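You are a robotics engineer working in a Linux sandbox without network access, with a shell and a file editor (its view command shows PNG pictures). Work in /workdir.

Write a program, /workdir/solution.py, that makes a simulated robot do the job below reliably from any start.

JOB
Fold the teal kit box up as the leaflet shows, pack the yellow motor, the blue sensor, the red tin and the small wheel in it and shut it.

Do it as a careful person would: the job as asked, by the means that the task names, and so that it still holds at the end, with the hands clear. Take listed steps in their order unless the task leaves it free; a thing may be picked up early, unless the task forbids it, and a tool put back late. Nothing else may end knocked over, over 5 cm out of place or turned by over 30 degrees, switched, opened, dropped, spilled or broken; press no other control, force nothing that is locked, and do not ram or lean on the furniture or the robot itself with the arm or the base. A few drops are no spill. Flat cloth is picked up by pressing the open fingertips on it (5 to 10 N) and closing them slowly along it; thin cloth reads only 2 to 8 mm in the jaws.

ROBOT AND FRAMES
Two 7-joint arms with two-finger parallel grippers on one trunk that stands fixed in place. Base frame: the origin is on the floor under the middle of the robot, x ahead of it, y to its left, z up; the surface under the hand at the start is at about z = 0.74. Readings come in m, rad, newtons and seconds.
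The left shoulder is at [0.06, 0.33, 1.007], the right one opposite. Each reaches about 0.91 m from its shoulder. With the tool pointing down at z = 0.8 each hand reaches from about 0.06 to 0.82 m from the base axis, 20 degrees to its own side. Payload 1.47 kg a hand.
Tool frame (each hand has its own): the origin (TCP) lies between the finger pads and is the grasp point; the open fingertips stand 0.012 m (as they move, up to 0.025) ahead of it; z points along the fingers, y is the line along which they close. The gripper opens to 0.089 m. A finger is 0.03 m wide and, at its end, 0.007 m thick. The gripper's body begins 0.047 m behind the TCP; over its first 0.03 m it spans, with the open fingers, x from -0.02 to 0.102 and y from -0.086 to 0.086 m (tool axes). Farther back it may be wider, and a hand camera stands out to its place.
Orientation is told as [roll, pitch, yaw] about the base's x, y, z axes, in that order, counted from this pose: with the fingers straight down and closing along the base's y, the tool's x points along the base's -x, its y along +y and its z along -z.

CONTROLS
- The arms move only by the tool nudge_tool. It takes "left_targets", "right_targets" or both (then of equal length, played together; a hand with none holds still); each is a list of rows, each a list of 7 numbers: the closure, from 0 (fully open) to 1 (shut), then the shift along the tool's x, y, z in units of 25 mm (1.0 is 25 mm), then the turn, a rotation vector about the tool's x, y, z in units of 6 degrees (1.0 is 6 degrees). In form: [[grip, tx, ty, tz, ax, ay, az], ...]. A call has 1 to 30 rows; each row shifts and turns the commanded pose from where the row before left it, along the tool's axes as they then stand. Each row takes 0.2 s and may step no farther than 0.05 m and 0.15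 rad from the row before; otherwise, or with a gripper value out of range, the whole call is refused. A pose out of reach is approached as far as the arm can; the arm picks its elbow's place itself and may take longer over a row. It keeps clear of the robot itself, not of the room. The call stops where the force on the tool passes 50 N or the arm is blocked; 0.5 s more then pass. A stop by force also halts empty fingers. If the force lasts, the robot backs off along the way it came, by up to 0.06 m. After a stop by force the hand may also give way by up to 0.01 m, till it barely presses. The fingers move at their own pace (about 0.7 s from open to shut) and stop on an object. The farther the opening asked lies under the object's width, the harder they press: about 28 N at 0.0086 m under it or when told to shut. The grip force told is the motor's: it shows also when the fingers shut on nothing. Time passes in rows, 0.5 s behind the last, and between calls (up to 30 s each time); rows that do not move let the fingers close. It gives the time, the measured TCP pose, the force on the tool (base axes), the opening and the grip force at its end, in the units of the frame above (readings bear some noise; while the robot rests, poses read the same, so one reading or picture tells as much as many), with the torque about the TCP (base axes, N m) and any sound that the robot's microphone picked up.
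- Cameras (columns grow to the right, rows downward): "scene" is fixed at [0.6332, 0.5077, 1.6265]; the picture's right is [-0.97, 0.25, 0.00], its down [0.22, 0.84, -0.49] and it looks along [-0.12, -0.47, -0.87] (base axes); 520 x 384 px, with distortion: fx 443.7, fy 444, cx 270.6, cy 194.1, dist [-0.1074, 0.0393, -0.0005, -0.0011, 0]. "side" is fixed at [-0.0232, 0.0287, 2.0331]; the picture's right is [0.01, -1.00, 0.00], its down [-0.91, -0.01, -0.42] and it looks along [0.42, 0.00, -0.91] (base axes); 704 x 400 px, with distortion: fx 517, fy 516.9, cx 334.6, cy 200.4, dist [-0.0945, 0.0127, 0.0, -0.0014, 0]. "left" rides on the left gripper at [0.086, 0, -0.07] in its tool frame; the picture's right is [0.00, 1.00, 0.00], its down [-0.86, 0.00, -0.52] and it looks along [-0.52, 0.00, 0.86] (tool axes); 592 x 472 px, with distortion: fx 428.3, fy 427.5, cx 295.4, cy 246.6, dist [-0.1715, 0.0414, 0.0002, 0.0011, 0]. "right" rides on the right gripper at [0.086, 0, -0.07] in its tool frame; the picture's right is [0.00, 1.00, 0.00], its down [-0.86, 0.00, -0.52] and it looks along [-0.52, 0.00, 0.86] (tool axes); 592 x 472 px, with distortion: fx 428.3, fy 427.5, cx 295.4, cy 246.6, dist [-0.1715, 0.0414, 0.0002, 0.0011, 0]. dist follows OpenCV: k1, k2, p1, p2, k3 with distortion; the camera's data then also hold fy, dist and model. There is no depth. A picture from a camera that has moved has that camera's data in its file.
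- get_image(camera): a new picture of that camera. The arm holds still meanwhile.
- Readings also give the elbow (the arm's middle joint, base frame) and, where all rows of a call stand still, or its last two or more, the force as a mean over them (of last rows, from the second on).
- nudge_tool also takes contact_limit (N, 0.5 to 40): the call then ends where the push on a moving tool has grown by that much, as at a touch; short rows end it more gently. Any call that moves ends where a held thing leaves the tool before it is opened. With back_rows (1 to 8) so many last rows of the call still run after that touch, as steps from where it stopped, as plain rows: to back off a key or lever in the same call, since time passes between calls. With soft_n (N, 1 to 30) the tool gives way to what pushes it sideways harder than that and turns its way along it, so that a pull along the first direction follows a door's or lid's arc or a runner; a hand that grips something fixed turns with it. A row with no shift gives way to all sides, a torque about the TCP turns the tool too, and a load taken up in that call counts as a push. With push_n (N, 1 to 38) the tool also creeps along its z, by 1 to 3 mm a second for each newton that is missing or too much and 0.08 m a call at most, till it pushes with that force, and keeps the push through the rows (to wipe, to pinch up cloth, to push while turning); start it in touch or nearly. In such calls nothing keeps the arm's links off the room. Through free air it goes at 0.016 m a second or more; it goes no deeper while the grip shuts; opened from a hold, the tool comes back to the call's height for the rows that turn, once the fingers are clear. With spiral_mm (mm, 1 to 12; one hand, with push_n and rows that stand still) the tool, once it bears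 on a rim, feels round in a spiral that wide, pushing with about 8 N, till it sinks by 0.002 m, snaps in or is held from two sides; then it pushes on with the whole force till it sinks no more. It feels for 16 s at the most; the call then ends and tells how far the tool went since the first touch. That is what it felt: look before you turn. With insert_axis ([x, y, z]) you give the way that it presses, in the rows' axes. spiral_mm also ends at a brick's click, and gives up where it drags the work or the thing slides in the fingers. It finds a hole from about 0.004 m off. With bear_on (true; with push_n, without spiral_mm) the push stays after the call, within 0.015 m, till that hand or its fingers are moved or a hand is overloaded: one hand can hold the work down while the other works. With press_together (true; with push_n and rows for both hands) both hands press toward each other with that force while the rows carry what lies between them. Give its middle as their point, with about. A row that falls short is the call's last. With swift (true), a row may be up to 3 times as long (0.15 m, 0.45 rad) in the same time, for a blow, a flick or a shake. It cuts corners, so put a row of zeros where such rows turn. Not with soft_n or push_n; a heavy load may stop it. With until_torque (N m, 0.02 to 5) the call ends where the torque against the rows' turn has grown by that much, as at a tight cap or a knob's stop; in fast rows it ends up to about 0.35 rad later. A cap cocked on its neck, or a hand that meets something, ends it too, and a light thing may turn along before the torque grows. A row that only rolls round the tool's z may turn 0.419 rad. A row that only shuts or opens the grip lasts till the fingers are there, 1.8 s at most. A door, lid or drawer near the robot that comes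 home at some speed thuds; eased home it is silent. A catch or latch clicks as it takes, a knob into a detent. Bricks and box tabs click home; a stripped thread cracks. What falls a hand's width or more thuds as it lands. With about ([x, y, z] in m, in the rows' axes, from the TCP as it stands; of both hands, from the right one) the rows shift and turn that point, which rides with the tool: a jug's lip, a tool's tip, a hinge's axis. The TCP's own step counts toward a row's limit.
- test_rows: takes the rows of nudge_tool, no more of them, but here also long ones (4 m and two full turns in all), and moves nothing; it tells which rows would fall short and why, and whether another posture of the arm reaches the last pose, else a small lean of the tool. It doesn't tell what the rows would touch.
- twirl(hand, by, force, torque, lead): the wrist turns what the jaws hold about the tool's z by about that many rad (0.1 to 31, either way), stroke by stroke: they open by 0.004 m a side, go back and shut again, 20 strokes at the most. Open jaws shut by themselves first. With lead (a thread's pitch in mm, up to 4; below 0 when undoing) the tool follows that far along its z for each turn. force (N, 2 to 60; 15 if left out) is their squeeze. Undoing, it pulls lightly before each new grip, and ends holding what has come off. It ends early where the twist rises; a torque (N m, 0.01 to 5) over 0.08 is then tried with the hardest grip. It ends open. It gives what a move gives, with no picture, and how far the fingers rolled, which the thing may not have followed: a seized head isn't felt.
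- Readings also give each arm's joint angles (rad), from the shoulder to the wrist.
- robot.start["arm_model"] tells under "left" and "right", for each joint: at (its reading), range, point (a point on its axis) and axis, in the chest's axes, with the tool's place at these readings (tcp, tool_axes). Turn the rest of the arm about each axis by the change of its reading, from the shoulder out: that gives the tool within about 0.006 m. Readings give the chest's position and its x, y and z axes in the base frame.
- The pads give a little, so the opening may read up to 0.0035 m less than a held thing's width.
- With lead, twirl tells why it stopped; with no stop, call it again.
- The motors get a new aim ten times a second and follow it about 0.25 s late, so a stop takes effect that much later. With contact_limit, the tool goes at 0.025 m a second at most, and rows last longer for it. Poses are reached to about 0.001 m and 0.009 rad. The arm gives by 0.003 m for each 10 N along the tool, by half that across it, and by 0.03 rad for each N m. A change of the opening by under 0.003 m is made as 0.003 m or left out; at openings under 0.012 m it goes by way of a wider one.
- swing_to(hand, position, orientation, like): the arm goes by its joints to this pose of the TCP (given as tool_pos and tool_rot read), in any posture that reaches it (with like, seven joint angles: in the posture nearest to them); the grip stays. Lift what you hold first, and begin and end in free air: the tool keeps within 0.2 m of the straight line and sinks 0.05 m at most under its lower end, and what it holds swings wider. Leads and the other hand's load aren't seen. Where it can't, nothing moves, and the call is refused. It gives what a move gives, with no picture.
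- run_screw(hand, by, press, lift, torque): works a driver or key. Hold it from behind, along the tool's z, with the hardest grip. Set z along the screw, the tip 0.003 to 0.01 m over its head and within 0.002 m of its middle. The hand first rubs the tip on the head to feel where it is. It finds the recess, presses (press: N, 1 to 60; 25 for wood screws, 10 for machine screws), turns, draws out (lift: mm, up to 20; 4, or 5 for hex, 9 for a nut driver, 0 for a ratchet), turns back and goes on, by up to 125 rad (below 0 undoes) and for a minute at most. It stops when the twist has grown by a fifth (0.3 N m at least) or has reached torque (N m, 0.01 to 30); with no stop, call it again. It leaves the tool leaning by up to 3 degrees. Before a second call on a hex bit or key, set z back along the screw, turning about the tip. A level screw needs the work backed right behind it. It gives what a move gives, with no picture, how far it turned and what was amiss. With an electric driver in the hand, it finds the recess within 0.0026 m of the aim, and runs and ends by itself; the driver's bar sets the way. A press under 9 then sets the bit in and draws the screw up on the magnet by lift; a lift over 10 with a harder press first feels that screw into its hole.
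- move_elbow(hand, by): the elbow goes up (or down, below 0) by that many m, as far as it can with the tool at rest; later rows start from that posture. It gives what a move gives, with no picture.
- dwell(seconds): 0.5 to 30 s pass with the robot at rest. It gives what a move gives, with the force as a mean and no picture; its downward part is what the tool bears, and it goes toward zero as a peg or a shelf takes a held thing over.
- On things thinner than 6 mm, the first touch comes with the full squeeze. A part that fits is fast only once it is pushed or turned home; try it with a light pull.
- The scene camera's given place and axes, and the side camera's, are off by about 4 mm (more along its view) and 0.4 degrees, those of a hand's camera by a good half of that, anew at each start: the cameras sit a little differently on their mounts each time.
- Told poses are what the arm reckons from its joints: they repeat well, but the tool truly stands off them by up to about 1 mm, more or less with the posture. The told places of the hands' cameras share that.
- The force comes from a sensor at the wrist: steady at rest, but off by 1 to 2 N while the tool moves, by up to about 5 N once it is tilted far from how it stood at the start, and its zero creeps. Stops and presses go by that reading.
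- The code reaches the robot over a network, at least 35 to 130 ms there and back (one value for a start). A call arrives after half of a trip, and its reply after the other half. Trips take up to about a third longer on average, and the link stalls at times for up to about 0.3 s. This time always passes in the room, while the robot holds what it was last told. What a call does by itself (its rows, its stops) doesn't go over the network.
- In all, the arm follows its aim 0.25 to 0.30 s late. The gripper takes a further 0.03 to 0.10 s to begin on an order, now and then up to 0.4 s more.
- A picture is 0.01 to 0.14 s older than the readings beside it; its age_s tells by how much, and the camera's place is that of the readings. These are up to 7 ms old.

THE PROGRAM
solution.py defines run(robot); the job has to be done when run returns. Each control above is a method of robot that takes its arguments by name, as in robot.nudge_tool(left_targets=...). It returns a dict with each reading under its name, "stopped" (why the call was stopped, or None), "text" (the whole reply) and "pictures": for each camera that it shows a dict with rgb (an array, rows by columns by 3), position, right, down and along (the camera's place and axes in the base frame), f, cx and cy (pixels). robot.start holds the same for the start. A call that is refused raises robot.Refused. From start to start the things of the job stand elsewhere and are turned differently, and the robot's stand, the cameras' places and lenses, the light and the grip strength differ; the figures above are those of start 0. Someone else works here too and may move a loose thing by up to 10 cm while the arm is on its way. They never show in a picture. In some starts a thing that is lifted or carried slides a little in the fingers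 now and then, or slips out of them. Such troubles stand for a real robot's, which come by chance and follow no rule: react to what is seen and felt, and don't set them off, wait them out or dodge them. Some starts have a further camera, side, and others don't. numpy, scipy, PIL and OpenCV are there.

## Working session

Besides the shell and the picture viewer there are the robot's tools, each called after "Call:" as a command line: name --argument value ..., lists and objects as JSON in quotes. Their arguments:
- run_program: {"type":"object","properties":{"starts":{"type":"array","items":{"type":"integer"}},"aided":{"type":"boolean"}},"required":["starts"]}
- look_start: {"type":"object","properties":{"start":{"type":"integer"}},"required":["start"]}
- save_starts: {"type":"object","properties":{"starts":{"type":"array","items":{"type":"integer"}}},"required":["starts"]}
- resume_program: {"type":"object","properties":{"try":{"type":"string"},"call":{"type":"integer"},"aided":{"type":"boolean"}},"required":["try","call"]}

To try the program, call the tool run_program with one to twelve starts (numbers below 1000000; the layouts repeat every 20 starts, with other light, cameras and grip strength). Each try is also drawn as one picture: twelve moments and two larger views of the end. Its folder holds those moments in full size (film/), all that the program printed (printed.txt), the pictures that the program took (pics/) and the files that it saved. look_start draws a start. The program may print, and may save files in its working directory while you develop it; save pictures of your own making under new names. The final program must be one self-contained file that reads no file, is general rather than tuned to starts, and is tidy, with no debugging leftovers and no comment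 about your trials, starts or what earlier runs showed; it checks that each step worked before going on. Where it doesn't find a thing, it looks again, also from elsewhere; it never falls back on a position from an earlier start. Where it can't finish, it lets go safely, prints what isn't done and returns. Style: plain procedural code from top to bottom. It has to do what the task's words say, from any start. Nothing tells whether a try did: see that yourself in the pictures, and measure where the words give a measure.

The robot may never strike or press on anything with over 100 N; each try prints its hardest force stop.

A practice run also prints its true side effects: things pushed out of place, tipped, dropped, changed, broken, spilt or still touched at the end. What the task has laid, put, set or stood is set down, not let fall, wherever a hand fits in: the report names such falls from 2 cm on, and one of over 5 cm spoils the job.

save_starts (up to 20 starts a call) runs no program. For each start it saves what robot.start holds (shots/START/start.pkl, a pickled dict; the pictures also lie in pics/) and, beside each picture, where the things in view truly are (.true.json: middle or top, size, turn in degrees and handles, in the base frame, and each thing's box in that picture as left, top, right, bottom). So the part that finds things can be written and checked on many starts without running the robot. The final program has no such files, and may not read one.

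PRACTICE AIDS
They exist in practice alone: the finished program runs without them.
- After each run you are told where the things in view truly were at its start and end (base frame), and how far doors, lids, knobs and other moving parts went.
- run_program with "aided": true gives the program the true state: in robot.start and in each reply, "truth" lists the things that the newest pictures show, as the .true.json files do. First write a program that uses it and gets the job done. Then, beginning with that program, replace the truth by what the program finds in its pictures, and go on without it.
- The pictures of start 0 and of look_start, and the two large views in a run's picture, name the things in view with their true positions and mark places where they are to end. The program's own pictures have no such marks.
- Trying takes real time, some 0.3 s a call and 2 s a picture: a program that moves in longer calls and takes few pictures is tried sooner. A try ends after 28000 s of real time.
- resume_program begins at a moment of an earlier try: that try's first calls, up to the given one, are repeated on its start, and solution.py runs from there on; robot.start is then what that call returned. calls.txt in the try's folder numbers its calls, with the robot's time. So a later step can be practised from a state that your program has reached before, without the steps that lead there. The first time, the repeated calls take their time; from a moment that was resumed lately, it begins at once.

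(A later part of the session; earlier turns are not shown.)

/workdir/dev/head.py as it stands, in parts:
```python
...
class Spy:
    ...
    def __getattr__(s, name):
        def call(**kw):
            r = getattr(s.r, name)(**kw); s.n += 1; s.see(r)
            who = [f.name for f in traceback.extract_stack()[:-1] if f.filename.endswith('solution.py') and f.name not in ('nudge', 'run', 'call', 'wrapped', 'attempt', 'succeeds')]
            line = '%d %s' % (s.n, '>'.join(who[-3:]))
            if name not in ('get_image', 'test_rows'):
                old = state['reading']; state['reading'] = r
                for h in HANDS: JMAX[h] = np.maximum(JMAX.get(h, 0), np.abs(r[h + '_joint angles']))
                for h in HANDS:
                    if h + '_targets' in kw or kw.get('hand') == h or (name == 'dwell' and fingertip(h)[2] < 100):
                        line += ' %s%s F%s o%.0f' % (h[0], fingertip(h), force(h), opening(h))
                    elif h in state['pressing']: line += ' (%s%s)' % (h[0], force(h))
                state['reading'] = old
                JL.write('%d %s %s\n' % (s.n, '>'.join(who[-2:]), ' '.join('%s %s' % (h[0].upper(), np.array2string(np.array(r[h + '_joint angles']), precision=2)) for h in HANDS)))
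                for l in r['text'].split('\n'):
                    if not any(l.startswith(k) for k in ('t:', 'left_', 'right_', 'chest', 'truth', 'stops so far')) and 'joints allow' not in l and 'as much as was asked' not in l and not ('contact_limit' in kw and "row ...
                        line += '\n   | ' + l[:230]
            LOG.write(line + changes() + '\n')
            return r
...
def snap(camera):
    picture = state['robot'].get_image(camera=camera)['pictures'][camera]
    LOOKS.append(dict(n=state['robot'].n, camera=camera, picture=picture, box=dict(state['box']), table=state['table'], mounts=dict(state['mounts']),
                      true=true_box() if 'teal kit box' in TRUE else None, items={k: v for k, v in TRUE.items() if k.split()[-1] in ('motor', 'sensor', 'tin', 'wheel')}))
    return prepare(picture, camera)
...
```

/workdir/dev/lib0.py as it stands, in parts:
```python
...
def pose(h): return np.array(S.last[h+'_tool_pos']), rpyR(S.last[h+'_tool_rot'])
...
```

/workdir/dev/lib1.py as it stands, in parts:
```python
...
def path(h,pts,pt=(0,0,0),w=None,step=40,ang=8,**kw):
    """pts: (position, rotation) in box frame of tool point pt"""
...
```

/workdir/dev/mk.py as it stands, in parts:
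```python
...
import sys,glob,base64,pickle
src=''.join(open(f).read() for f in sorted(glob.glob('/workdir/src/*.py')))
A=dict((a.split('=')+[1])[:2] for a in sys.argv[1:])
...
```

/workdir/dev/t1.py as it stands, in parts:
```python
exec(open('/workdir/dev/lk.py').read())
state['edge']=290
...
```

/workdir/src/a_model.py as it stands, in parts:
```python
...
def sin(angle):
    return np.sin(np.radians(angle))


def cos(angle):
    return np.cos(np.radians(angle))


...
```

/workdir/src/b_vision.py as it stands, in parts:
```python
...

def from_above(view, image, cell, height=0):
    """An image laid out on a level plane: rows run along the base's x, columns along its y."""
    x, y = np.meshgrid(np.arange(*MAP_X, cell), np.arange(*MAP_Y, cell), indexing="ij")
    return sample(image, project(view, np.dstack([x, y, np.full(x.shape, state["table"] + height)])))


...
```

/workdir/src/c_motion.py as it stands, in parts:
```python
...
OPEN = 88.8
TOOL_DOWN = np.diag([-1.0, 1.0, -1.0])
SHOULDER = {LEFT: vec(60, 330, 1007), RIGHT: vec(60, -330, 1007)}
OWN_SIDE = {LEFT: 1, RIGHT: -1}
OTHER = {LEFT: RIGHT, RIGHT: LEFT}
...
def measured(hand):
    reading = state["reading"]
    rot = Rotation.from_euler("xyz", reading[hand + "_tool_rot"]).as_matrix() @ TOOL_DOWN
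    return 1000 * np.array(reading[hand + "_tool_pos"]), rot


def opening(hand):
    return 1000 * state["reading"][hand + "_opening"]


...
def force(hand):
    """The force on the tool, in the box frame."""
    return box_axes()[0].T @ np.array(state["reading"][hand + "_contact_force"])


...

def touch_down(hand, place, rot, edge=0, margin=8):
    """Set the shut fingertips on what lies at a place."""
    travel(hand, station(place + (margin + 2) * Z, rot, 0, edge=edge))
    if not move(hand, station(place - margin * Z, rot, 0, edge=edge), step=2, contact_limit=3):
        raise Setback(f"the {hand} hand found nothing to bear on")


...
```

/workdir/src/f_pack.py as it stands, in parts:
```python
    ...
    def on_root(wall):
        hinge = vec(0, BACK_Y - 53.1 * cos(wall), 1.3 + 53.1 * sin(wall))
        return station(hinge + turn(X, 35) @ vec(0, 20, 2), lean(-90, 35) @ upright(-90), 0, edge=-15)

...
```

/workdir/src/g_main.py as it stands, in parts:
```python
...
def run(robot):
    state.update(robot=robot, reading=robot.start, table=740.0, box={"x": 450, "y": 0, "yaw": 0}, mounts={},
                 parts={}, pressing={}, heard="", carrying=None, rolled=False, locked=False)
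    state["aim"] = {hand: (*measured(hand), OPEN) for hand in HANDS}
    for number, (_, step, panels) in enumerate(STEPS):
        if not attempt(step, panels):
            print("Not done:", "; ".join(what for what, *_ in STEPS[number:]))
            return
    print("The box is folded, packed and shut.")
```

```bash
cd /workdir
cat > dev/kin.py <<'E'
import pickle,glob,numpy as np
from scipy.spatial.transform import Rotation as R
np.set_printoptions(precision=2,suppress=True,linewidth=200)
S=pickle.load(open(sorted(glob.glob('/workdir/shots/*/start.pkl'))[0],'rb'))
M=S['arm_model']; CH=np.array([0,0,1007.1])
def rv(a,t):
    K=np.array([[0,-a[2],a[1]],[a[2],0,-a[0]],[-a[1],a[0],0]]); return np.eye(3)+np.sin(t)*K+(1-np.cos(t))*K@K
P={h:np.array(M[h]['point'])*1000+CH for h in M}; A={h:np.array(M[h]['axis'])/np.linalg.norm(M[h]['axis'],axis=1)[:,None] for h in M}
def fk(h,q):
    m=M[h]; Rr=np.eye(3); t=np.zeros(3); ps=[];ax=[]
    for i in range(7):
        p=Rr@P[h][i]+t; a=Rr@A[h][i]; ps.append(p); ax.append(a)
        Q=rv(a,q[i]-m['at'][i]); Rr=Q@Rr; t=Q@(t-p)+p
    tcp=Rr@(np.array(m['tcp'])*1000+CH)+t
    u,_,v=np.linalg.svd(np.array(m['tool_axes']).T); rot=Rr@u@v
    ps=np.array(ps);ax=np.array(ax)
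    return tcp,rot,np.vstack([np.cross(ax,tcp-ps).T/1000,ax.T]),ps
def ik(h,q,pos,rot,it=6):
    q=np.array(q,float)
    for _ in range(it):
        p,r,J,_=fk(h,q); e=np.r_[(pos-p)/1000,R.from_matrix(rot@r.T).as_rotvec()]
        if np.abs(e).max()<2e-4: break
        d=J.T@np.linalg.solve(J@J.T+1e-6*np.eye(6),e); q+=d*min(1,0.3/np.abs(d).max())
    return q
def track(h,q,a,b,n=20):
    w=R.from_matrix(a[1].T@b[1]).as_rotvec()
    for s in np.linspace(0,1,n+1)[1:]: q=ik(h,q,a[0]+s*(b[0]-a[0]),a[1]@R.from_rotvec(s*w).as_matrix())
    return q
if __name__=='__main__':
    L=[[-0.04,-0.47,0.01,2.31,0,1.31,1.53],[0.07,-0.35,0.29,2.36,0.1,1.12,1.87],[0.2,-0.22,0.58,2.57,0.14,0.72,2.23],[0.17,0.13,0.57,2.63,-0.28,0.38,2.55],[0.14,0.15,0.56,2.58,-0.26,0.43,2.48]]
    for a,b in zip(L,L[1:]):
        print(track('left',a,fk('left',a),fk('left',b)),np.array(b),fk('left',b)[0])
    print(M['left']['axis'],M['left']['range'])
E
python3 dev/kin.py
```

```text
[ 0.09 -0.35  0.27  2.36  0.09  1.12  1.88] [ 0.07 -0.35  0.29  2.36  0.1   1.12  1.87] [403.78 190.64 973.12]
[ 0.2  -0.22  0.58  2.57  0.14  0.72  2.23] [ 0.2  -0.22  0.58  2.57  0.14  0.72  2.23] [331.06  71.07 864.99]
[ 0.16  0.13  0.58  2.63 -0.28  0.38  2.55] [ 0.17  0.13  0.57  2.63 -0.28  0.38  2.55] [327.93  72.15 763.16]
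[ 0.14  0.15  0.56  2.58 -0.26  0.43  2.48] [ 0.14  0.15  0.56  2.58 -0.26  0.43  2.48] [346.63  77.67 767.02]
[[0.0, 0.0, -1.0], [-0.9919, 0.1272, 0.0], [0.0572, 0.4465, -0.893], [-0.3643, 0.8421, 0.3977], [-0.7959, -0.5033, 0.3365], [-0.5346, 0.8451, -0.0005], [0.0, 0.0006, 1.0]] [[-3.05433, 3.05433], [-2.02458, 2.05949], [-3.05433, 3.05433], [-0.05236, 3.15905], [-3.05433, 3.05433], [-1.65806, 3.10669], [-3.05433, 3.05433]]
```

```bash
cd /workdir && ls shots | head -30 | tr '\n' ' '; ls shots/0 shots/0/pics; python3 -c "
import json
d=json.load(open('shots/0/pics/000_scene.true.json')); print(type(d), str(d)[:900])"; nproc
```

```text
0 1 10 11 12 13 14 15 16 17 18 19 2 3 4 5 6 7 8 9 shots/0:
pics
start.pkl

shots/0/pics:
000_left.json
000_left.png
000_left.true.json
000_right.json
000_right.png
000_right.true.json
000_scene.json
000_scene.png
000_scene.true.json
000_side.json
000_side.png
000_side.true.json
<class 'dict'> {'time_s': 0.0, 'things': [{'name': 'teal kit box', 'centre': [0.513, -0.012, 0.741], 'size': [0.188, 0.163, 0.003], 'yaw': 161.0, 'tilt': 0, 'foot_top_z': [0.74, 0.743], 'box': [221, 147, 309, 213]}, {'name': 'yellow motor', 'centre': [0.362, 0.253, 0.749], 'size': [0.063, 0.032, 0.019], 'yaw': -110.0, 'tilt': 0, 'foot_top_z': [0.74, 0.759], 'box': [363, 252, 373, 273]}, {'name': 'teal kit box inside', 'top': [0.512, -0.014, 0.743], 'size': [0.161, 0.126], 'yaw': 161.0}, {'name': 'blue sensor', 'centre': [0.461, 0.3, 0.749], 'size': [0.048, 0.025, 0.019], 'yaw': -99.0, 'tilt': 0, 'foot_top_z': [0.74, 0.759], 'box': [321, 288, 338, 313]}, {'name': 'red tin', 'centre': [0.535, 0.246, 0.749], 'size': [0.044, 0.044, 0.018], 'yaw': -95.0, 'tilt': 0, 'foot_top_z': [0.74, 0.758], 'box': [276, 273, 298, 296]}, {'name': 'small wheel', 'centre': [0.648, 0.285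, 0.749], 'size': [0.054, 0.054, 0.018
2
```

```bash
cd /workdir && cat > dev/dry.py <<'E'
"""dry run: record commanded rows for a layout, then follow them with min-norm IK"""
import sys,json,glob,traceback,numpy as np
sys.path.insert(0,'/workdir/dev')
import kin
from scipy.spatial.transform import Rotation as R
EDGE={**{k:195 for k in (5,9,16,17)},**{k:245 for k in (2,11,13,18,19)}}
def layout(n):
    T={}
    for f in glob.glob(f'/workdir/shots/{n}/pics/*.true.json'):
        for t in json.load(open(f))['things']: T[t['name']]=t
    return T
def dry(n,patch=None,steps=None):
    G={}; exec(''.join(open(f).read() for f in sorted(glob.glob('/workdir/src/*.py'))),G)
    T=layout(n); st=G['state']; out=[]; TD=G['TOOL_DOWN']
    q={h:np.array(kin.M[h]['at']) for h in kin.M}; pose={h:list(kin.fk(h,q[h])[:2]) for h in q}; op={h:88.8 for h in q}
    def reading():
        r={'text':'click','stopped':None}
        for h in q:
            r.update({h+'_tool_pos':pose[h][0]/1000,h+'_tool_rot':R.from_matrix(pose[h][1]@TD).as_euler('xyz'),h+'_opening':op[h]/1000,h+'_contact_force':[0,0,30],h+'_joint angles':q[h]})
        return r
    def tag():
        w=[f.name for f in traceback.extract_stack() if f.filename=='<string>' and f.name not in('nudge','move','run','attempt','succeeds')]
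        return '>'.join(w[:4])
    class Rob:
        Refused=KeyError; start=None
        def nudge_tool(s,**k):
            t=tag()
            for h in q:
                for row in k.get(h+'_targets',[]):
                    p,r=pose[h]; b=[p+r@np.array(row[1:4])*25,r@R.from_rotvec(np.array(row[4:])*6,degrees=True).as_matrix()]
                    if np.any(row[1:]):
                        old=q[h]; q[h]=kin.track(h,old,pose[h],b,1)
                        out.append((t,h,q[h],np.abs(q[h]-old),kin.fk(h,q[h])[3][3],b[0]))
                    pose[h]=b; op[h]=88.8*(1-row[0])
            return reading()
        def swing_to(s,hand,position,orientation,like):
            pose[hand]=[np.array(position)*1000,R.from_euler('xyz',orientation).as_matrix()@TD]
            q[hand]=kin.ik(hand,like,*pose[hand],it=40); out.append((tag(),hand,q[hand],np.zeros(7),kin.fk(hand,q[hand])[3][3],pose[hand][0])); return reading()
        def dwell(s,seconds): return reading()
    rob=Rob(); rob.start=reading()
    mv=G['move']
    def move(h,*s,**o):
        if o.get('contact_limit',9)<=4:
            a=st['aim'][h]; mv(h,G['between'](a,s[-1],0.9 if o['contact_limit']==4 else 0.58),step=o['step']); return True
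        return mv(h,*s,**o)
    b=T['teal kit box']
    def survey():
        for h in q: G['swing'](h,*G['parking'](h))
        st['box']=dict(x=b['centre'][0]*1000,y=b['centre'][1]*1000,yaw=b['yaw']%360-180); st['edge']=EDGE.get(n,295)
        G['touch_down']('right',G['Z']*2.6,G['upright'](-90-st['box']['yaw']/2),margin=35)
        for hand,y in (('right',-230),('left',100)):
            G['look'](hand,0,y,240,90*G['OWN_SIDE'][hand]); G['look'](hand,70,y/2,270,0); G['park'](hand)
    def locate(h,spot,*p): G['look'](h,*spot); st['view']=None; return 0
    def find_part(v,name): return np.array([*T[name]['centre'][:2],0.74])*1000,T[name]['yaw']
    G.update(move=move,snap=lambda c:None,locate=locate,ear_angle=lambda v,n:90,find_part=find_part,check_grip=lambda n:None,packed=lambda n:n not in st['parts'] or st.setdefault('seen',{}).setdefault(n,0) or st['seen'].update({n:1}),print=lambda *a:print(n,*a) if 'is folded' not in a[0] else None)
    G['STEPS'][0]=('s',survey,[]); G['survey']=survey
    if steps: G['STEPS'][:]=G['STEPS'][:steps]
    if patch: patch(G)
    G['run'](rob); return out
def report(outs,j7=2.6,j6=0.3):
    W={}
    for n,out in outs.items():
        for t,h,qq,dq,el,p in out:
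            w=W.setdefault((t,h),dict(j7=(0,0),j6=(9,0),j4=(0,0),j13=(0,0),j5=(0,0),ey=(999,0)))
            w['j7']=max(w['j7'],(abs(qq[6]),n)); w['j6']=min(w['j6'],(qq[5],n)); w['j4']=max(w['j4'],(qq[3],n)); w['j13']=max(w['j13'],(max(abs(qq[0]),abs(qq[2])),n)); w['j5']=max(w['j5'],(abs(qq[4]),n)); w['ey']=min(w['ey'],(abs(el[1]),n))
    for (t,h),w in W.items():
        if w['j7'][0]>j7 or w['j6'][0]<j6 or w['j4'][0]>3.0 or w['j13'][0]>2.5:
            print('%-62s %s'%(t[-62:],h[0]),' '.join('%s %.2f(%d)'%(k,*v) if k!='ey' else 'ey %.0f'%v[0] for k,v in w.items()))
if __name__=='__main__':
    report({n:dry(n,steps=None if n in (0,9,13) else 2) for n in range(20)})
E
time python3 dev/dry.py
```

```text
touch_down>travel                                              r j7 2.69(11) j6 0.56(9) j4 2.56(9) j13 0.50(18) j5 0.28(13) ey 249
touch_down                                                     r j7 2.73(11) j6 0.43(9) j4 2.57(9) j13 0.46(9) j5 0.34(13) ey 239
look>rise                                                      r j7 2.72(11) j6 0.46(9) j4 2.57(9) j13 0.51(18) j5 0.32(13) ey 241
look                                                           l j7 2.71(10) j6 1.16(13) j4 2.35(9) j13 0.67(9) j5 0.43(14) ey 180
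fold_sides>fold_side>hold_down>touch_down                      r j7 1.86(11) j6 0.21(11) j4 2.48(18) j13 0.38(11) j5 1.02(18) ey 263
fold_sides>fold_side>fold_panel>lift_edge                      l j7 3.43(5) j6 -0.00(11) j4 2.68(13) j13 0.76(5) j5 1.01(2) ey 218
fold_sides>fold_side>fold_panel                                l j7 3.39(5) j6 0.03(11) j4 2.69(13) j13 0.70(12) j5 1.06(13) ey 209
fold_sides>fold_side>fold_panel>look                           l j7 3.34(5) j6 0.05(11) j4 2.72(13) j13 0.69(12) j5 0.86(2) ey 226
fold_sides>fold_side>park>rise                                 r j7 1.89(11) j6 0.23(11) j4 2.46(17) j13 0.36(11) j5 0.98(18) ey 264
fold_sides>bring_box>slide_box>travel                          l j7 3.22(9) j6 0.55(13) j4 2.49(13) j13 0.85(9) j5 0.47(9) ey 216
fold_sides>bring_box>slide_box                                 l j7 3.22(9) j6 0.56(13) j4 2.47(13) j13 0.78(9) j5 0.47(9) ey 189
fold_sides>bring_box>look>rise                                 l j7 2.99(9) j6 0.70(17) j4 2.18(17) j13 0.95(9) j5 0.44(9) ey 190
fold_sides>bring_box>look                                      l j7 2.68(9) j6 0.96(17) j4 2.14(17) j13 0.98(9) j5 0.30(10) ey 220
fold_sides>fold_side>hold_down>touch_down                      l j7 2.06(9) j6 0.10(5) j4 2.52(17) j13 0.57(17) j5 0.74(6) ey 245
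fold_sides>fold_side>fold_panel>lift_edge                      r j7 2.72(16) j6 0.02(16) j4 3.14(9) j13 0.74(16) j5 0.81(16) ey 280
fold_sides>fold_side>fold_panel                                r j7 2.95(16) j6 -0.05(9) j4 3.13(9) j13 1.12(9) j5 1.20(16) ey 271
fold_sides>fold_side>fold_panel>look                           r j7 2.46(16) j6 0.09(16) j4 3.13(9) j13 0.63(9) j5 0.50(16) ey 285
fold_sides>fold_side>park>rise                                 l j7 2.08(9) j6 0.13(5) j4 2.41(17) j13 0.56(17) j5 0.73(6) ey 247
fold_front_ears>fold_ear                                       l j7 1.19(9) j6 0.13(9) j4 2.72(9) j13 0.86(13) j5 1.05(9) ey 240
fold_front_ears>fold_ear>travel>rise                           l j7 0.36(0) j6 0.22(13) j4 2.68(9) j13 1.01(0) j5 0.95(9) ey 284
fold_front_ears>square_side>travel>rise                        l j7 3.09(9) j6 0.30(9) j4 2.37(9) j13 1.04(9) j5 0.56(9) ey 244
fold_front_ears>square_side>travel                             l j7 3.14(9) j6 0.32(9) j4 2.51(9) j13 1.03(9) j5 0.62(9) ey 215
fold_front_ears>square_side                                    l j7 3.14(9) j6 0.57(13) j4 2.37(9) j13 0.80(9) j5 0.64(9) ey 216
let_go>release>park>rise                                       r j7 2.99(13) j6 0.38(9) j4 2.73(9) j13 1.20(9) j5 1.04(9) ey 273
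raise_front_wall>lift_edge                                     l j7 0.83(9) j6 0.30(9) j4 2.56(9) j13 0.78(13) j5 0.73(9) ey 266
lock_front_wall>press_tabs>touch_down>travel                   r j7 2.99(13) j6 0.38(9) j4 2.79(9) j13 1.20(9) j5 1.04(9) ey 272
lock_front_wall>press_tabs>touch_down                          r j7 3.08(13) j6 0.35(9) j4 2.69(9) j13 1.29(9) j5 0.76(0) ey 266
let_go>release>park>rise                                       l j7 1.62(9) j6 0.18(9) j4 2.66(9) j13 0.91(9) j5 0.79(9) ey 201
fold_back_ears>fold_ear                                        r j7 0.84(9) j6 0.21(9) j4 2.94(9) j13 0.96(9) j5 1.16(9) ey 249
fold_lid_edges>hold_down>touch_down>travel                     l j7 1.50(9) j6 0.18(9) j4 2.50(9) j13 0.61(9) j5 0.43(9) ey 208
fold_lid_edges>hold_down>touch_down                            l j7 0.50(9) j6 0.16(9) j4 2.14(9) j13 0.60(9) j5 0.43(9) ey 204
fold_lid_edges>fold_panel>lift_edge>travel                     r j7 1.89(0) j6 0.28(13) j4 3.13(9) j13 0.38(9) j5 0.33(9) ey 309
fold_lid_edges>fold_panel>lift_edge                            r j7 1.93(0) j6 0.24(13) j4 3.13(9) j13 0.41(9) j5 0.70(13) ey 309
pack>travel                                                    l j7 2.18(13) j6 0.38(13) j4 3.03(9) j13 0.36(9) j5 0.28(9) ey 305
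pack                                                           l j7 2.18(13) j6 0.39(13) j4 3.03(9) j13 0.36(9) j5 0.27(9) ey 305
pack>set_down>travel>rise                                      l j7 2.17(13) j6 0.43(0) j4 3.03(9) j13 0.37(9) j5 0.28(9) ey 306
pack>set_down>travel                                           l j7 2.64(9) j6 0.67(13) j4 2.92(9) j13 0.75(9) j5 0.29(9) ey 236
pack>set_down                                                  l j7 2.79(9) j6 0.47(9) j4 2.50(9) j13 0.74(9) j5 0.41(9) ey 222
pack>set_down>rise                                             l j7 2.77(9) j6 0.50(9) j4 2.50(9) j13 0.79(9) j5 0.38(9) ey 224
real	0m18.461s
user	0m18.412s
sys	0m0.164s
```

```bash
cd /workdir && cat > dev/dry2.py <<'E'
import sys; sys.path.insert(0,'/workdir/dev')
from dry import *
def mk(a,b):
    def patch(G):
        def swing(hand,position,rot):
            reach=position-G['SHOULDER'][hand]; bearing=np.arctan2(reach[1],reach[0])
            roll=(bearing-np.arctan2(rot[1,0],rot[0,0])+np.pi)%(2*np.pi)-np.pi; sign=-G['OWN_SIDE'][hand]; st=G['state']
            st['reading']=st['robot'].swing_to(hand=hand,position=position/1000,orientation=R.from_matrix(rot@G['TOOL_DOWN']).as_euler('xyz'),like=[sign*bearing-a,-0.5,b,2.3,0,1.3,sign*roll])
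            st['aim'][hand]=(position,rot,st['aim'][hand][2])
        G['swing']=swing
    return patch
for a,b in ((0.5,0.5),(1.0,1.0)):
    print('####',a,b); o={n:dry(n,mk(a,b),steps=None if n in (0,9,13) else 2) for n in range(20)}
    print(o[0][0][2],o[0][0][4]); report(o,2.7,-9)
E
python3 dev/dry2.py
```

```text
#### 0.5 0.5
[-0.47 -0.51  0.36  2.31  0.18  1.32  1.37] [ -20.85  267.8  1286.72]
touch_down>travel                                              r j7 2.90(11) j6 0.56(9) j4 2.56(9) j13 1.09(18) j5 0.59(13) ey 265
touch_down                                                     r j7 2.96(11) j6 0.47(9) j4 2.57(9) j13 1.08(9) j5 0.67(13) ey 281
look>rise                                                      r j7 2.95(11) j6 0.49(9) j4 2.57(9) j13 1.17(9) j5 0.65(13) ey 261
look                                                           r j7 2.70(11) j6 0.92(16) j4 2.54(18) j13 1.24(18) j5 0.63(10) ey 234
fold_sides>fold_side>fold_panel>lift_edge                      l j7 3.35(15) j6 0.04(11) j4 2.68(13) j13 2.33(17) j5 1.10(2) ey 157
fold_sides>fold_side>fold_panel                                l j7 3.32(15) j6 0.06(11) j4 2.70(13) j13 2.17(17) j5 1.20(13) ey 149
fold_sides>fold_side>fold_panel>look                           l j7 3.29(15) j6 0.07(11) j4 2.73(13) j13 2.32(10) j5 0.98(15) ey 185
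fold_sides>fold_side>park                                      l j7 2.93(10) j6 0.56(9) j4 2.47(17) j13 2.31(10) j5 0.84(17) ey 238
fold_sides>bring_box>slide_box>travel                          l j7 3.09(10) j6 0.60(13) j4 2.48(13) j13 2.23(16) j5 0.70(9) ey 135
fold_sides>bring_box>slide_box                                 l j7 3.09(10) j6 0.60(13) j4 2.46(13) j13 2.26(5) j5 0.70(9) ey 136
fold_sides>bring_box>look>rise                                 l j7 3.02(19) j6 0.75(5) j4 2.17(5) j13 2.23(5) j5 0.67(10) ey 161
fold_sides>bring_box>look                                      l j7 2.78(19) j6 0.97(5) j4 2.14(17) j13 2.02(5) j5 0.57(10) ey 241
fold_sides>fold_side>fold_panel>lift_edge                      r j7 2.67(6) j6 -0.02(16) j4 3.08(9) j13 1.23(9) j5 0.96(9) ey 265
fold_sides>fold_side>fold_panel                                r j7 2.51(6) j6 -0.04(9) j4 3.07(9) j13 2.01(16) j5 0.94(9) ey 247
fold_sides>fold_side>fold_panel>look                           r j7 2.45(6) j6 0.07(16) j4 3.07(9) j13 1.09(6) j5 0.93(9) ey 235
fold_front_ears>square_side>travel>rise                        l j7 2.98(13) j6 0.41(13) j4 2.39(9) j13 2.40(9) j5 1.10(9) ey 192
fold_front_ears>square_side>travel                             l j7 3.02(13) j6 0.34(9) j4 2.50(9) j13 2.38(9) j5 0.78(9) ey 121
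fold_front_ears>square_side                                    l j7 3.01(13) j6 0.51(9) j4 2.39(9) j13 2.38(9) j5 0.66(9) ey 122
let_go>release>park>rise                                       r j7 3.08(0) j6 0.36(13) j4 2.72(9) j13 1.57(13) j5 1.04(9) ey 226
lock_front_wall>press_tabs>touch_down>travel                   r j7 3.08(0) j6 0.36(13) j4 2.76(9) j13 1.57(13) j5 1.04(9) ey 226
lock_front_wall>press_tabs>touch_down                          r j7 3.14(0) j6 0.32(13) j4 2.66(9) j13 1.65(13) j5 0.96(0) ey 220
fold_lid_edges>fold_panel>lift_edge>travel                     r j7 2.01(13) j6 0.30(0) j4 3.08(9) j13 0.98(9) j5 0.89(9) ey 231
fold_lid_edges>fold_panel>lift_edge                            r j7 2.07(0) j6 0.26(13) j4 3.08(9) j13 1.05(13) j5 0.90(9) ey 250
pack>travel                                                    l j7 2.02(0) j6 0.39(0) j4 3.01(9) j13 0.97(9) j5 0.67(9) ey 250
pack                                                           l j7 2.02(0) j6 0.39(0) j4 3.01(9) j13 0.97(9) j5 0.67(9) ey 265
pack>set_down>travel>rise                                      l j7 2.00(0) j6 0.44(0) j4 3.00(9) j13 0.98(9) j5 0.67(9) ey 248
pack>set_down>travel                                           l j7 2.79(13) j6 0.68(9) j4 2.90(9) j13 2.03(9) j5 0.63(9) ey 209
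pack>set_down                                                  l j7 2.91(13) j6 0.54(9) j4 2.49(9) j13 2.26(9) j5 0.71(13) ey 159
pack>set_down>rise                                             l j7 2.89(13) j6 0.56(9) j4 2.49(9) j13 2.22(9) j5 0.68(13) ey 166
pack>look>rise                                                 l j7 2.71(13) j6 0.84(9) j4 2.41(9) j13 1.86(9) j5 0.41(13) ey 248
#### 1.0 1.0
[-0.79 -0.59  0.59  2.3   0.33  1.37  1.22] [  -9.31  218.43 1274.2 ]
fold_sides>fold_side>fold_panel>lift_edge                      l j7 3.07(4) j6 0.02(18) j4 2.68(13) j13 2.43(15) j5 1.18(14) ey 100
fold_sides>fold_side>fold_panel                                l j7 3.04(4) j6 0.05(11) j4 2.67(13) j13 2.51(11) j5 1.16(3) ey 93
fold_sides>fold_side>fold_panel>look                           l j7 3.01(4) j6 0.07(11) j4 2.68(13) j13 2.42(15) j5 1.09(14) ey 118
fold_sides>fold_side>fold_panel>lift_edge                      r j7 2.45(19) j6 0.05(16) j4 3.01(9) j13 2.37(6) j5 1.45(9) ey 139
fold_sides>fold_side>fold_panel                                r j7 2.31(19) j6 0.03(16) j4 3.01(9) j13 2.36(6) j5 1.50(9) ey 164
fold_sides>fold_side>fold_panel>look                           r j7 2.50(6) j6 0.17(16) j4 3.03(9) j13 2.35(6) j5 1.31(9) ey 166
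fold_front_ears>fold_ear                                       l j7 0.66(9) j6 0.30(9) j4 2.69(9) j13 2.70(0) j5 1.37(9) ey 112
fold_front_ears>fold_ear>travel>rise                           l j7 0.63(9) j6 0.24(9) j4 2.74(9) j13 2.54(0) j5 1.13(9) ey 221
fold_front_ears>square_side>travel>rise                        l j7 2.74(9) j6 0.52(9) j4 2.40(9) j13 2.63(0) j5 1.05(13) ey 149
fold_front_ears>square_side>travel                             l j7 2.75(9) j6 0.34(9) j4 2.51(9) j13 2.54(0) j5 0.84(13) ey 104
let_go>release>park                                            r j7 2.10(9) j6 0.64(0) j4 2.65(9) j13 2.68(9) j5 0.84(9) ey 124
raise_front_wall>lift_edge                                     l j7 1.18(9) j6 0.23(9) j4 2.59(9) j13 2.59(0) j5 1.05(13) ey 156
raise_front_wall                                               l j7 1.03(9) j6 0.29(9) j4 2.56(9) j13 2.58(0) j5 0.96(13) ey 191
raise_front_wall>confirm_fold>look>rise                        l j7 0.88(9) j6 0.37(9) j4 2.54(9) j13 2.53(0) j5 0.82(0) ey 230
fold_back_ears>slide_box>travel                                l j7 1.85(0) j6 1.02(9) j4 2.05(9) j13 2.51(0) j5 0.72(9) ey 122
fold_back_ears>slide_box                                       l j7 0.26(0) j6 0.93(9) j4 2.17(9) j13 2.51(0) j5 0.72(9) ey 123
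fold_back_ears>confirm_ears>look                               r j7 2.17(9) j6 0.66(9) j4 2.54(9) j13 2.72(9) j5 0.51(0) ey 195
fold_lid_edges>fold_panel>lift_edge>travel                     r j7 2.20(13) j6 0.37(9) j4 3.03(9) j13 1.61(0) j5 1.28(9) ey 166
fold_lid_edges>fold_panel>lift_edge                            r j7 2.22(13) j6 0.32(9) j4 3.02(9) j13 1.90(0) j5 1.33(9) ey 159
fold_lid_edges>fold_panel>look                                 r j7 1.95(0) j6 0.79(0) j4 2.75(9) j13 2.52(0) j5 0.82(13) ey 123
pack>set_down>travel                                           l j7 2.70(13) j6 0.68(0) j4 2.87(9) j13 2.16(0) j5 0.89(9) ey 148
pack>set_down                                                  l j7 2.78(13) j6 0.65(9) j4 2.45(9) j13 2.30(9) j5 1.00(9) ey 116
pack>set_down>rise                                             l j7 2.77(13) j6 0.67(9) j4 2.45(9) j13 2.28(0) j5 0.98(9) ey 121
```

```bash
cd /workdir
cat dev/lk.py | head -40; cat > dev/t_leaf.py <<'E'
import sys,glob,pickle,numpy as np,cv2
sys.path.insert(0,'/workdir/dev')
from dry import layout,EDGE
G={}; exec(''.join(open(f).read() for f in sorted(glob.glob('/workdir/src/*.py'))),G)
G['state'].update(table=740,mounts={})
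rows=[]
for n in range(20):
    s=pickle.load(open(f'/workdir/shots/{n}/start.pkl','rb')); p=s['pictures']['scene']
    v=G['prepare'](p,'scene'); im=np.dstack([G['from_above'](v,c,3) for c in v['rgb']]).clip(0,255).astype(np.uint8)[:,50:-50].copy()
    e=EDGE.get(n,295)
    for x,c in ((e,(255,0,0)),(e+370,(0,0,255))): im[int((x-50)/3),::3]=c
    for y in (-300,0,300): im[::4,int((y+700)/3)-50]=(255,255,0)
    im=np.ascontiguousarray(im[::-1,::-1][:260]); cv2.putText(im,str(n),(5,20),0,0.7,(255,0,255),2); rows.append(im)
cv2.imwrite('/workdir/pics/leaf.png',np.vstack([np.hstack(rows[i:i+5]) for i in range(0,20,5)])[...,::-1])
E
python3 dev/t_leaf.py
```

```text
import pickle,glob,sys
import numpy as np, cv2
from PIL import Image
exec(open('/workdir/src/a_model.py').read()+open('/workdir/src/b_vision.py').read())
np.set_printoptions(precision=1,suppress=True,linewidth=200)
def looks(run):
    return pickle.load(open(glob.glob(f'/workdir/runs/{run}*/looks.pkl')[0],'rb'))
def use(l):
    state['table']=l['table']; state['mounts']=dict(l['mounts']); state['box']=dict(l['box'])
    return prepare(l['picture'],l['camera'])
def rgb(v): return np.clip(np.dstack(v['rgb']),0,255).astype(np.uint8)
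def sheet(ims,cols,name='/workdir/dev/a.png'):
    h=max(i.shape[0] for i in ims); w=max(i.shape[1] for i in ims)
    S=np.zeros((h*((len(ims)+cols-1)//cols),w*cols,3),np.uint8)
    for k,i in enumerate(ims): S[k//cols*h:k//cols*h+i.shape[0],k%cols*w:k%cols*w+i.shape[1]]=i
    Image.fromarray(S).save(name)
def overlay(v,box,sc=1):
    im=cv2.resize(rgb(v),None,fx=sc,fy=sc,interpolation=cv2.INTER_CUBIC)
    for p in place_model(box,CORNERS):
        px=(project(v,p.mean(1))+.5)*sc-.5
        cv2.polylines(im,[np.round(np.clip(px,-9999,9999)*16).astype(np.int32)],True,(255,0,255),1,shift=4)
    return im
```

View /workdir/pics/leaf.png

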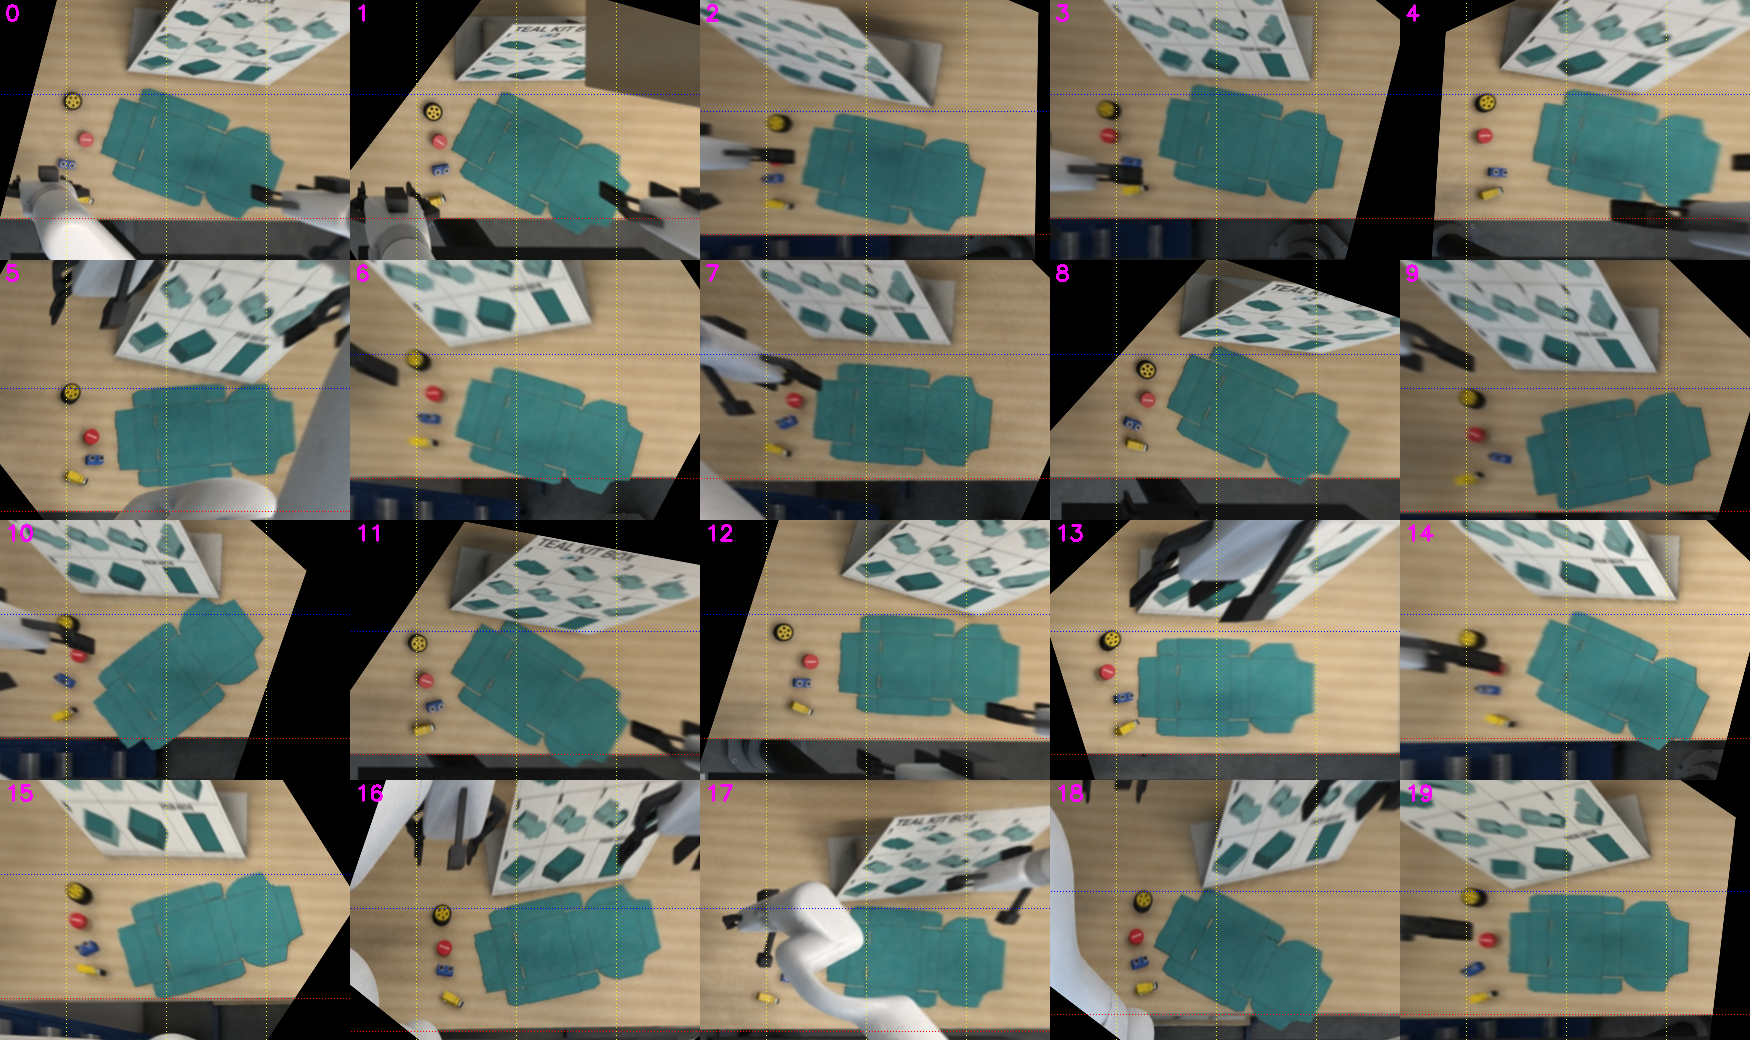

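```bash
cd /workdir && for r in 049_start2 049_start16; do echo "#### $r"; awk '/lift_edge>move/{last=$0; have=1; next} have{print substr(last,1,150); print "   " substr($0,1,150); have=0}' runs/$r/log.txt; done
```

```text
#### 049_start2
43 fold_panel>lift_edge>move l[-76.8  37.2  57.1] F[-19.9   6.4  18.8] o89 d(5,-3,-1.3) ns=53
   44 fold_side>fold_panel>move l[-18.1  34.9  42. ] F[-6.7 -1.1  7. ] o90 d(5,-3,-1.3) ns=139 nfe=-7 nbe=-7
111 fold_panel>lift_edge>move r[ 75.6 -36.1  61.9] F[ 7.8 -1.3  6.4] o89 d(-1,2,-0.6) fs=60
   112 fold_side>fold_panel>move r[ 20.8 -34.9  44.8] F[ 4.5 -0.6  6.1] o90 d(-1,2,-0.6) fs=138 ffe=-5 fbe=-5
192 raise_front_wall>lift_edge>move l[  1.1 118.4  61.8] F[-2.6  7.   7.7] o89 d(-0,-4,0.0) rim=12 inner=52
   193 raise_front_wall>move l[ -0.7  17.7 108. ] F[-0.1  0.6  3.1] o89 d(-0,-4,0.0) front=71 inner=55
293 fold_panel>lift_edge>move r[  64.7 -240.6   54.6] F[ 6.6 -0.2  5.6] o89 d(-0,1,-0.7) fw=63
   294 fold_lid_edges>fold_panel>move r[  42.1 -239.9   25.9] F[ 1.  -0.2  3.7] o32 d(-0,1,-0.7) fw=149
318 fold_panel>lift_edge>move r[ -64.1 -239.8   34.4] F[-15.1  -4.4  13.6] o89 d(-0,2,1.7) nw=54
   319 fold_lid_edges>fold_panel>move r[ -39.5 -236.8   19.7] F[-0.8  1.6  3.9] o32 d(-0,2,1.7) nw=146
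352 fold_panel>lift_edge>move r[   0.7 -265.5   54.2] F[ -5.9 -13.   13.4] o89 d(-1,2,-0.0) flap=59
   353 fold_lid_edges>fold_panel>move r[   0.7 -245.    54.1] F[ 1.6 -3.5  1.4] o89 d(-1,2,-0.0) flap=89
388 raise_back_wall>lift_edge>move r[   0.1 -142.1  152.8] F[ 0.6 -1.8  0.3] o89 d(0,1,-0.7) lid=54 flap=54
   389 raise_back_wall>move r[  -0.4 -117.9  158.8] F[ 1.1 -0.9 -0.2] o89 d(0,1,-0.7) lid=65
#### 049_start16
43 fold_panel>lift_edge>move r[-90.2 -36.9  33.8] F[-0.1  0.2  0.1] o89
      | stopped in row 6 (left hand): the force on the tool passed its limit at 50 N (the readings are from after the stop); the commanded pose is now th
76 fold_panel>lift_edge>move r[-69.  -35.   55.5] F[-4.3  0.5  0.4] o89 d(5,1,1.2) ns=63
   77 fold_side>fold_panel>move r[-18.2 -34.3  39.4] F[-9.9  0.3  9.4] o90 d(5,1,1.2) ns=142 nfe=-12 nbe=-12
139 fold_panel>lift_edge>move r[ 75.7 -35.8  63.1] F[ 7.9 -3.2  9.3] o89 d(1,-0,-0.3) fs=64
   140 fold_side>fold_panel>move r[ 21.3 -34.9  45.2] F[ 5.3 -2.2  7. ] o90 d(1,-0,-0.3) fs=139 ffe=-7 fbe=-7
217 raise_front_wall>lift_edge>move l[ -0.3 114.7  58.6] F[-0.   0.8 -0.4] o89 d(2,-2,0.4) front=7 rim=8 inner=50
   218 raise_front_wall>move l[  0.1  17.  107.2] F[0.5 1.  2.1] o89 d(2,-2,0.4) front=79
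317 fold_panel>lift_edge>move r[  67.2 -238.6   54.6] F[ 7.5 -2.4  7. ] o89 d(0,-1,-0.1) fw=64
   318 fold_lid_edges>fold_panel>move r[  42.7 -237.6   25.7] F[ 0.9 -0.5  3.4] o32 d(0,-1,-0.1) fw=151
342 fold_panel>lift_edge>move r[ -64.3 -241.2   32.2] F[-12.5  -5.5   8.4] o89 d(-1,0,2.4) nw=49
   343 fold_lid_edges>fold_panel>move r[ -40.6 -238.    19.2] F[-0.7 -0.4  4.5] o33 d(-1,0,2.4) nw=143
371 fold_panel>lift_edge>move r[   0.  -258.5   48.9] F[ 0.  -3.6  0.6] o89 d(-0,0,0.4) flap=70
   372 fold_lid_edges>fold_panel>move r[  -0.8 -244.    52.9] F[-0.7 -3.6  0.3] o89 d(-0,0,0.4) flap=94
403 raise_back_wall>lift_edge>move r[  -0.6 -143.4  152.3] F[ 0.8 -1.8 -0.3] o89 d(1,-0,-0.3) lid=52 flap=56
   404 raise_back_wall>move r[  -0.6 -118.6  158.7] F[ 0.1 -1.6 -0.2] o89 d(1,-0,-0.3) lid=62
```

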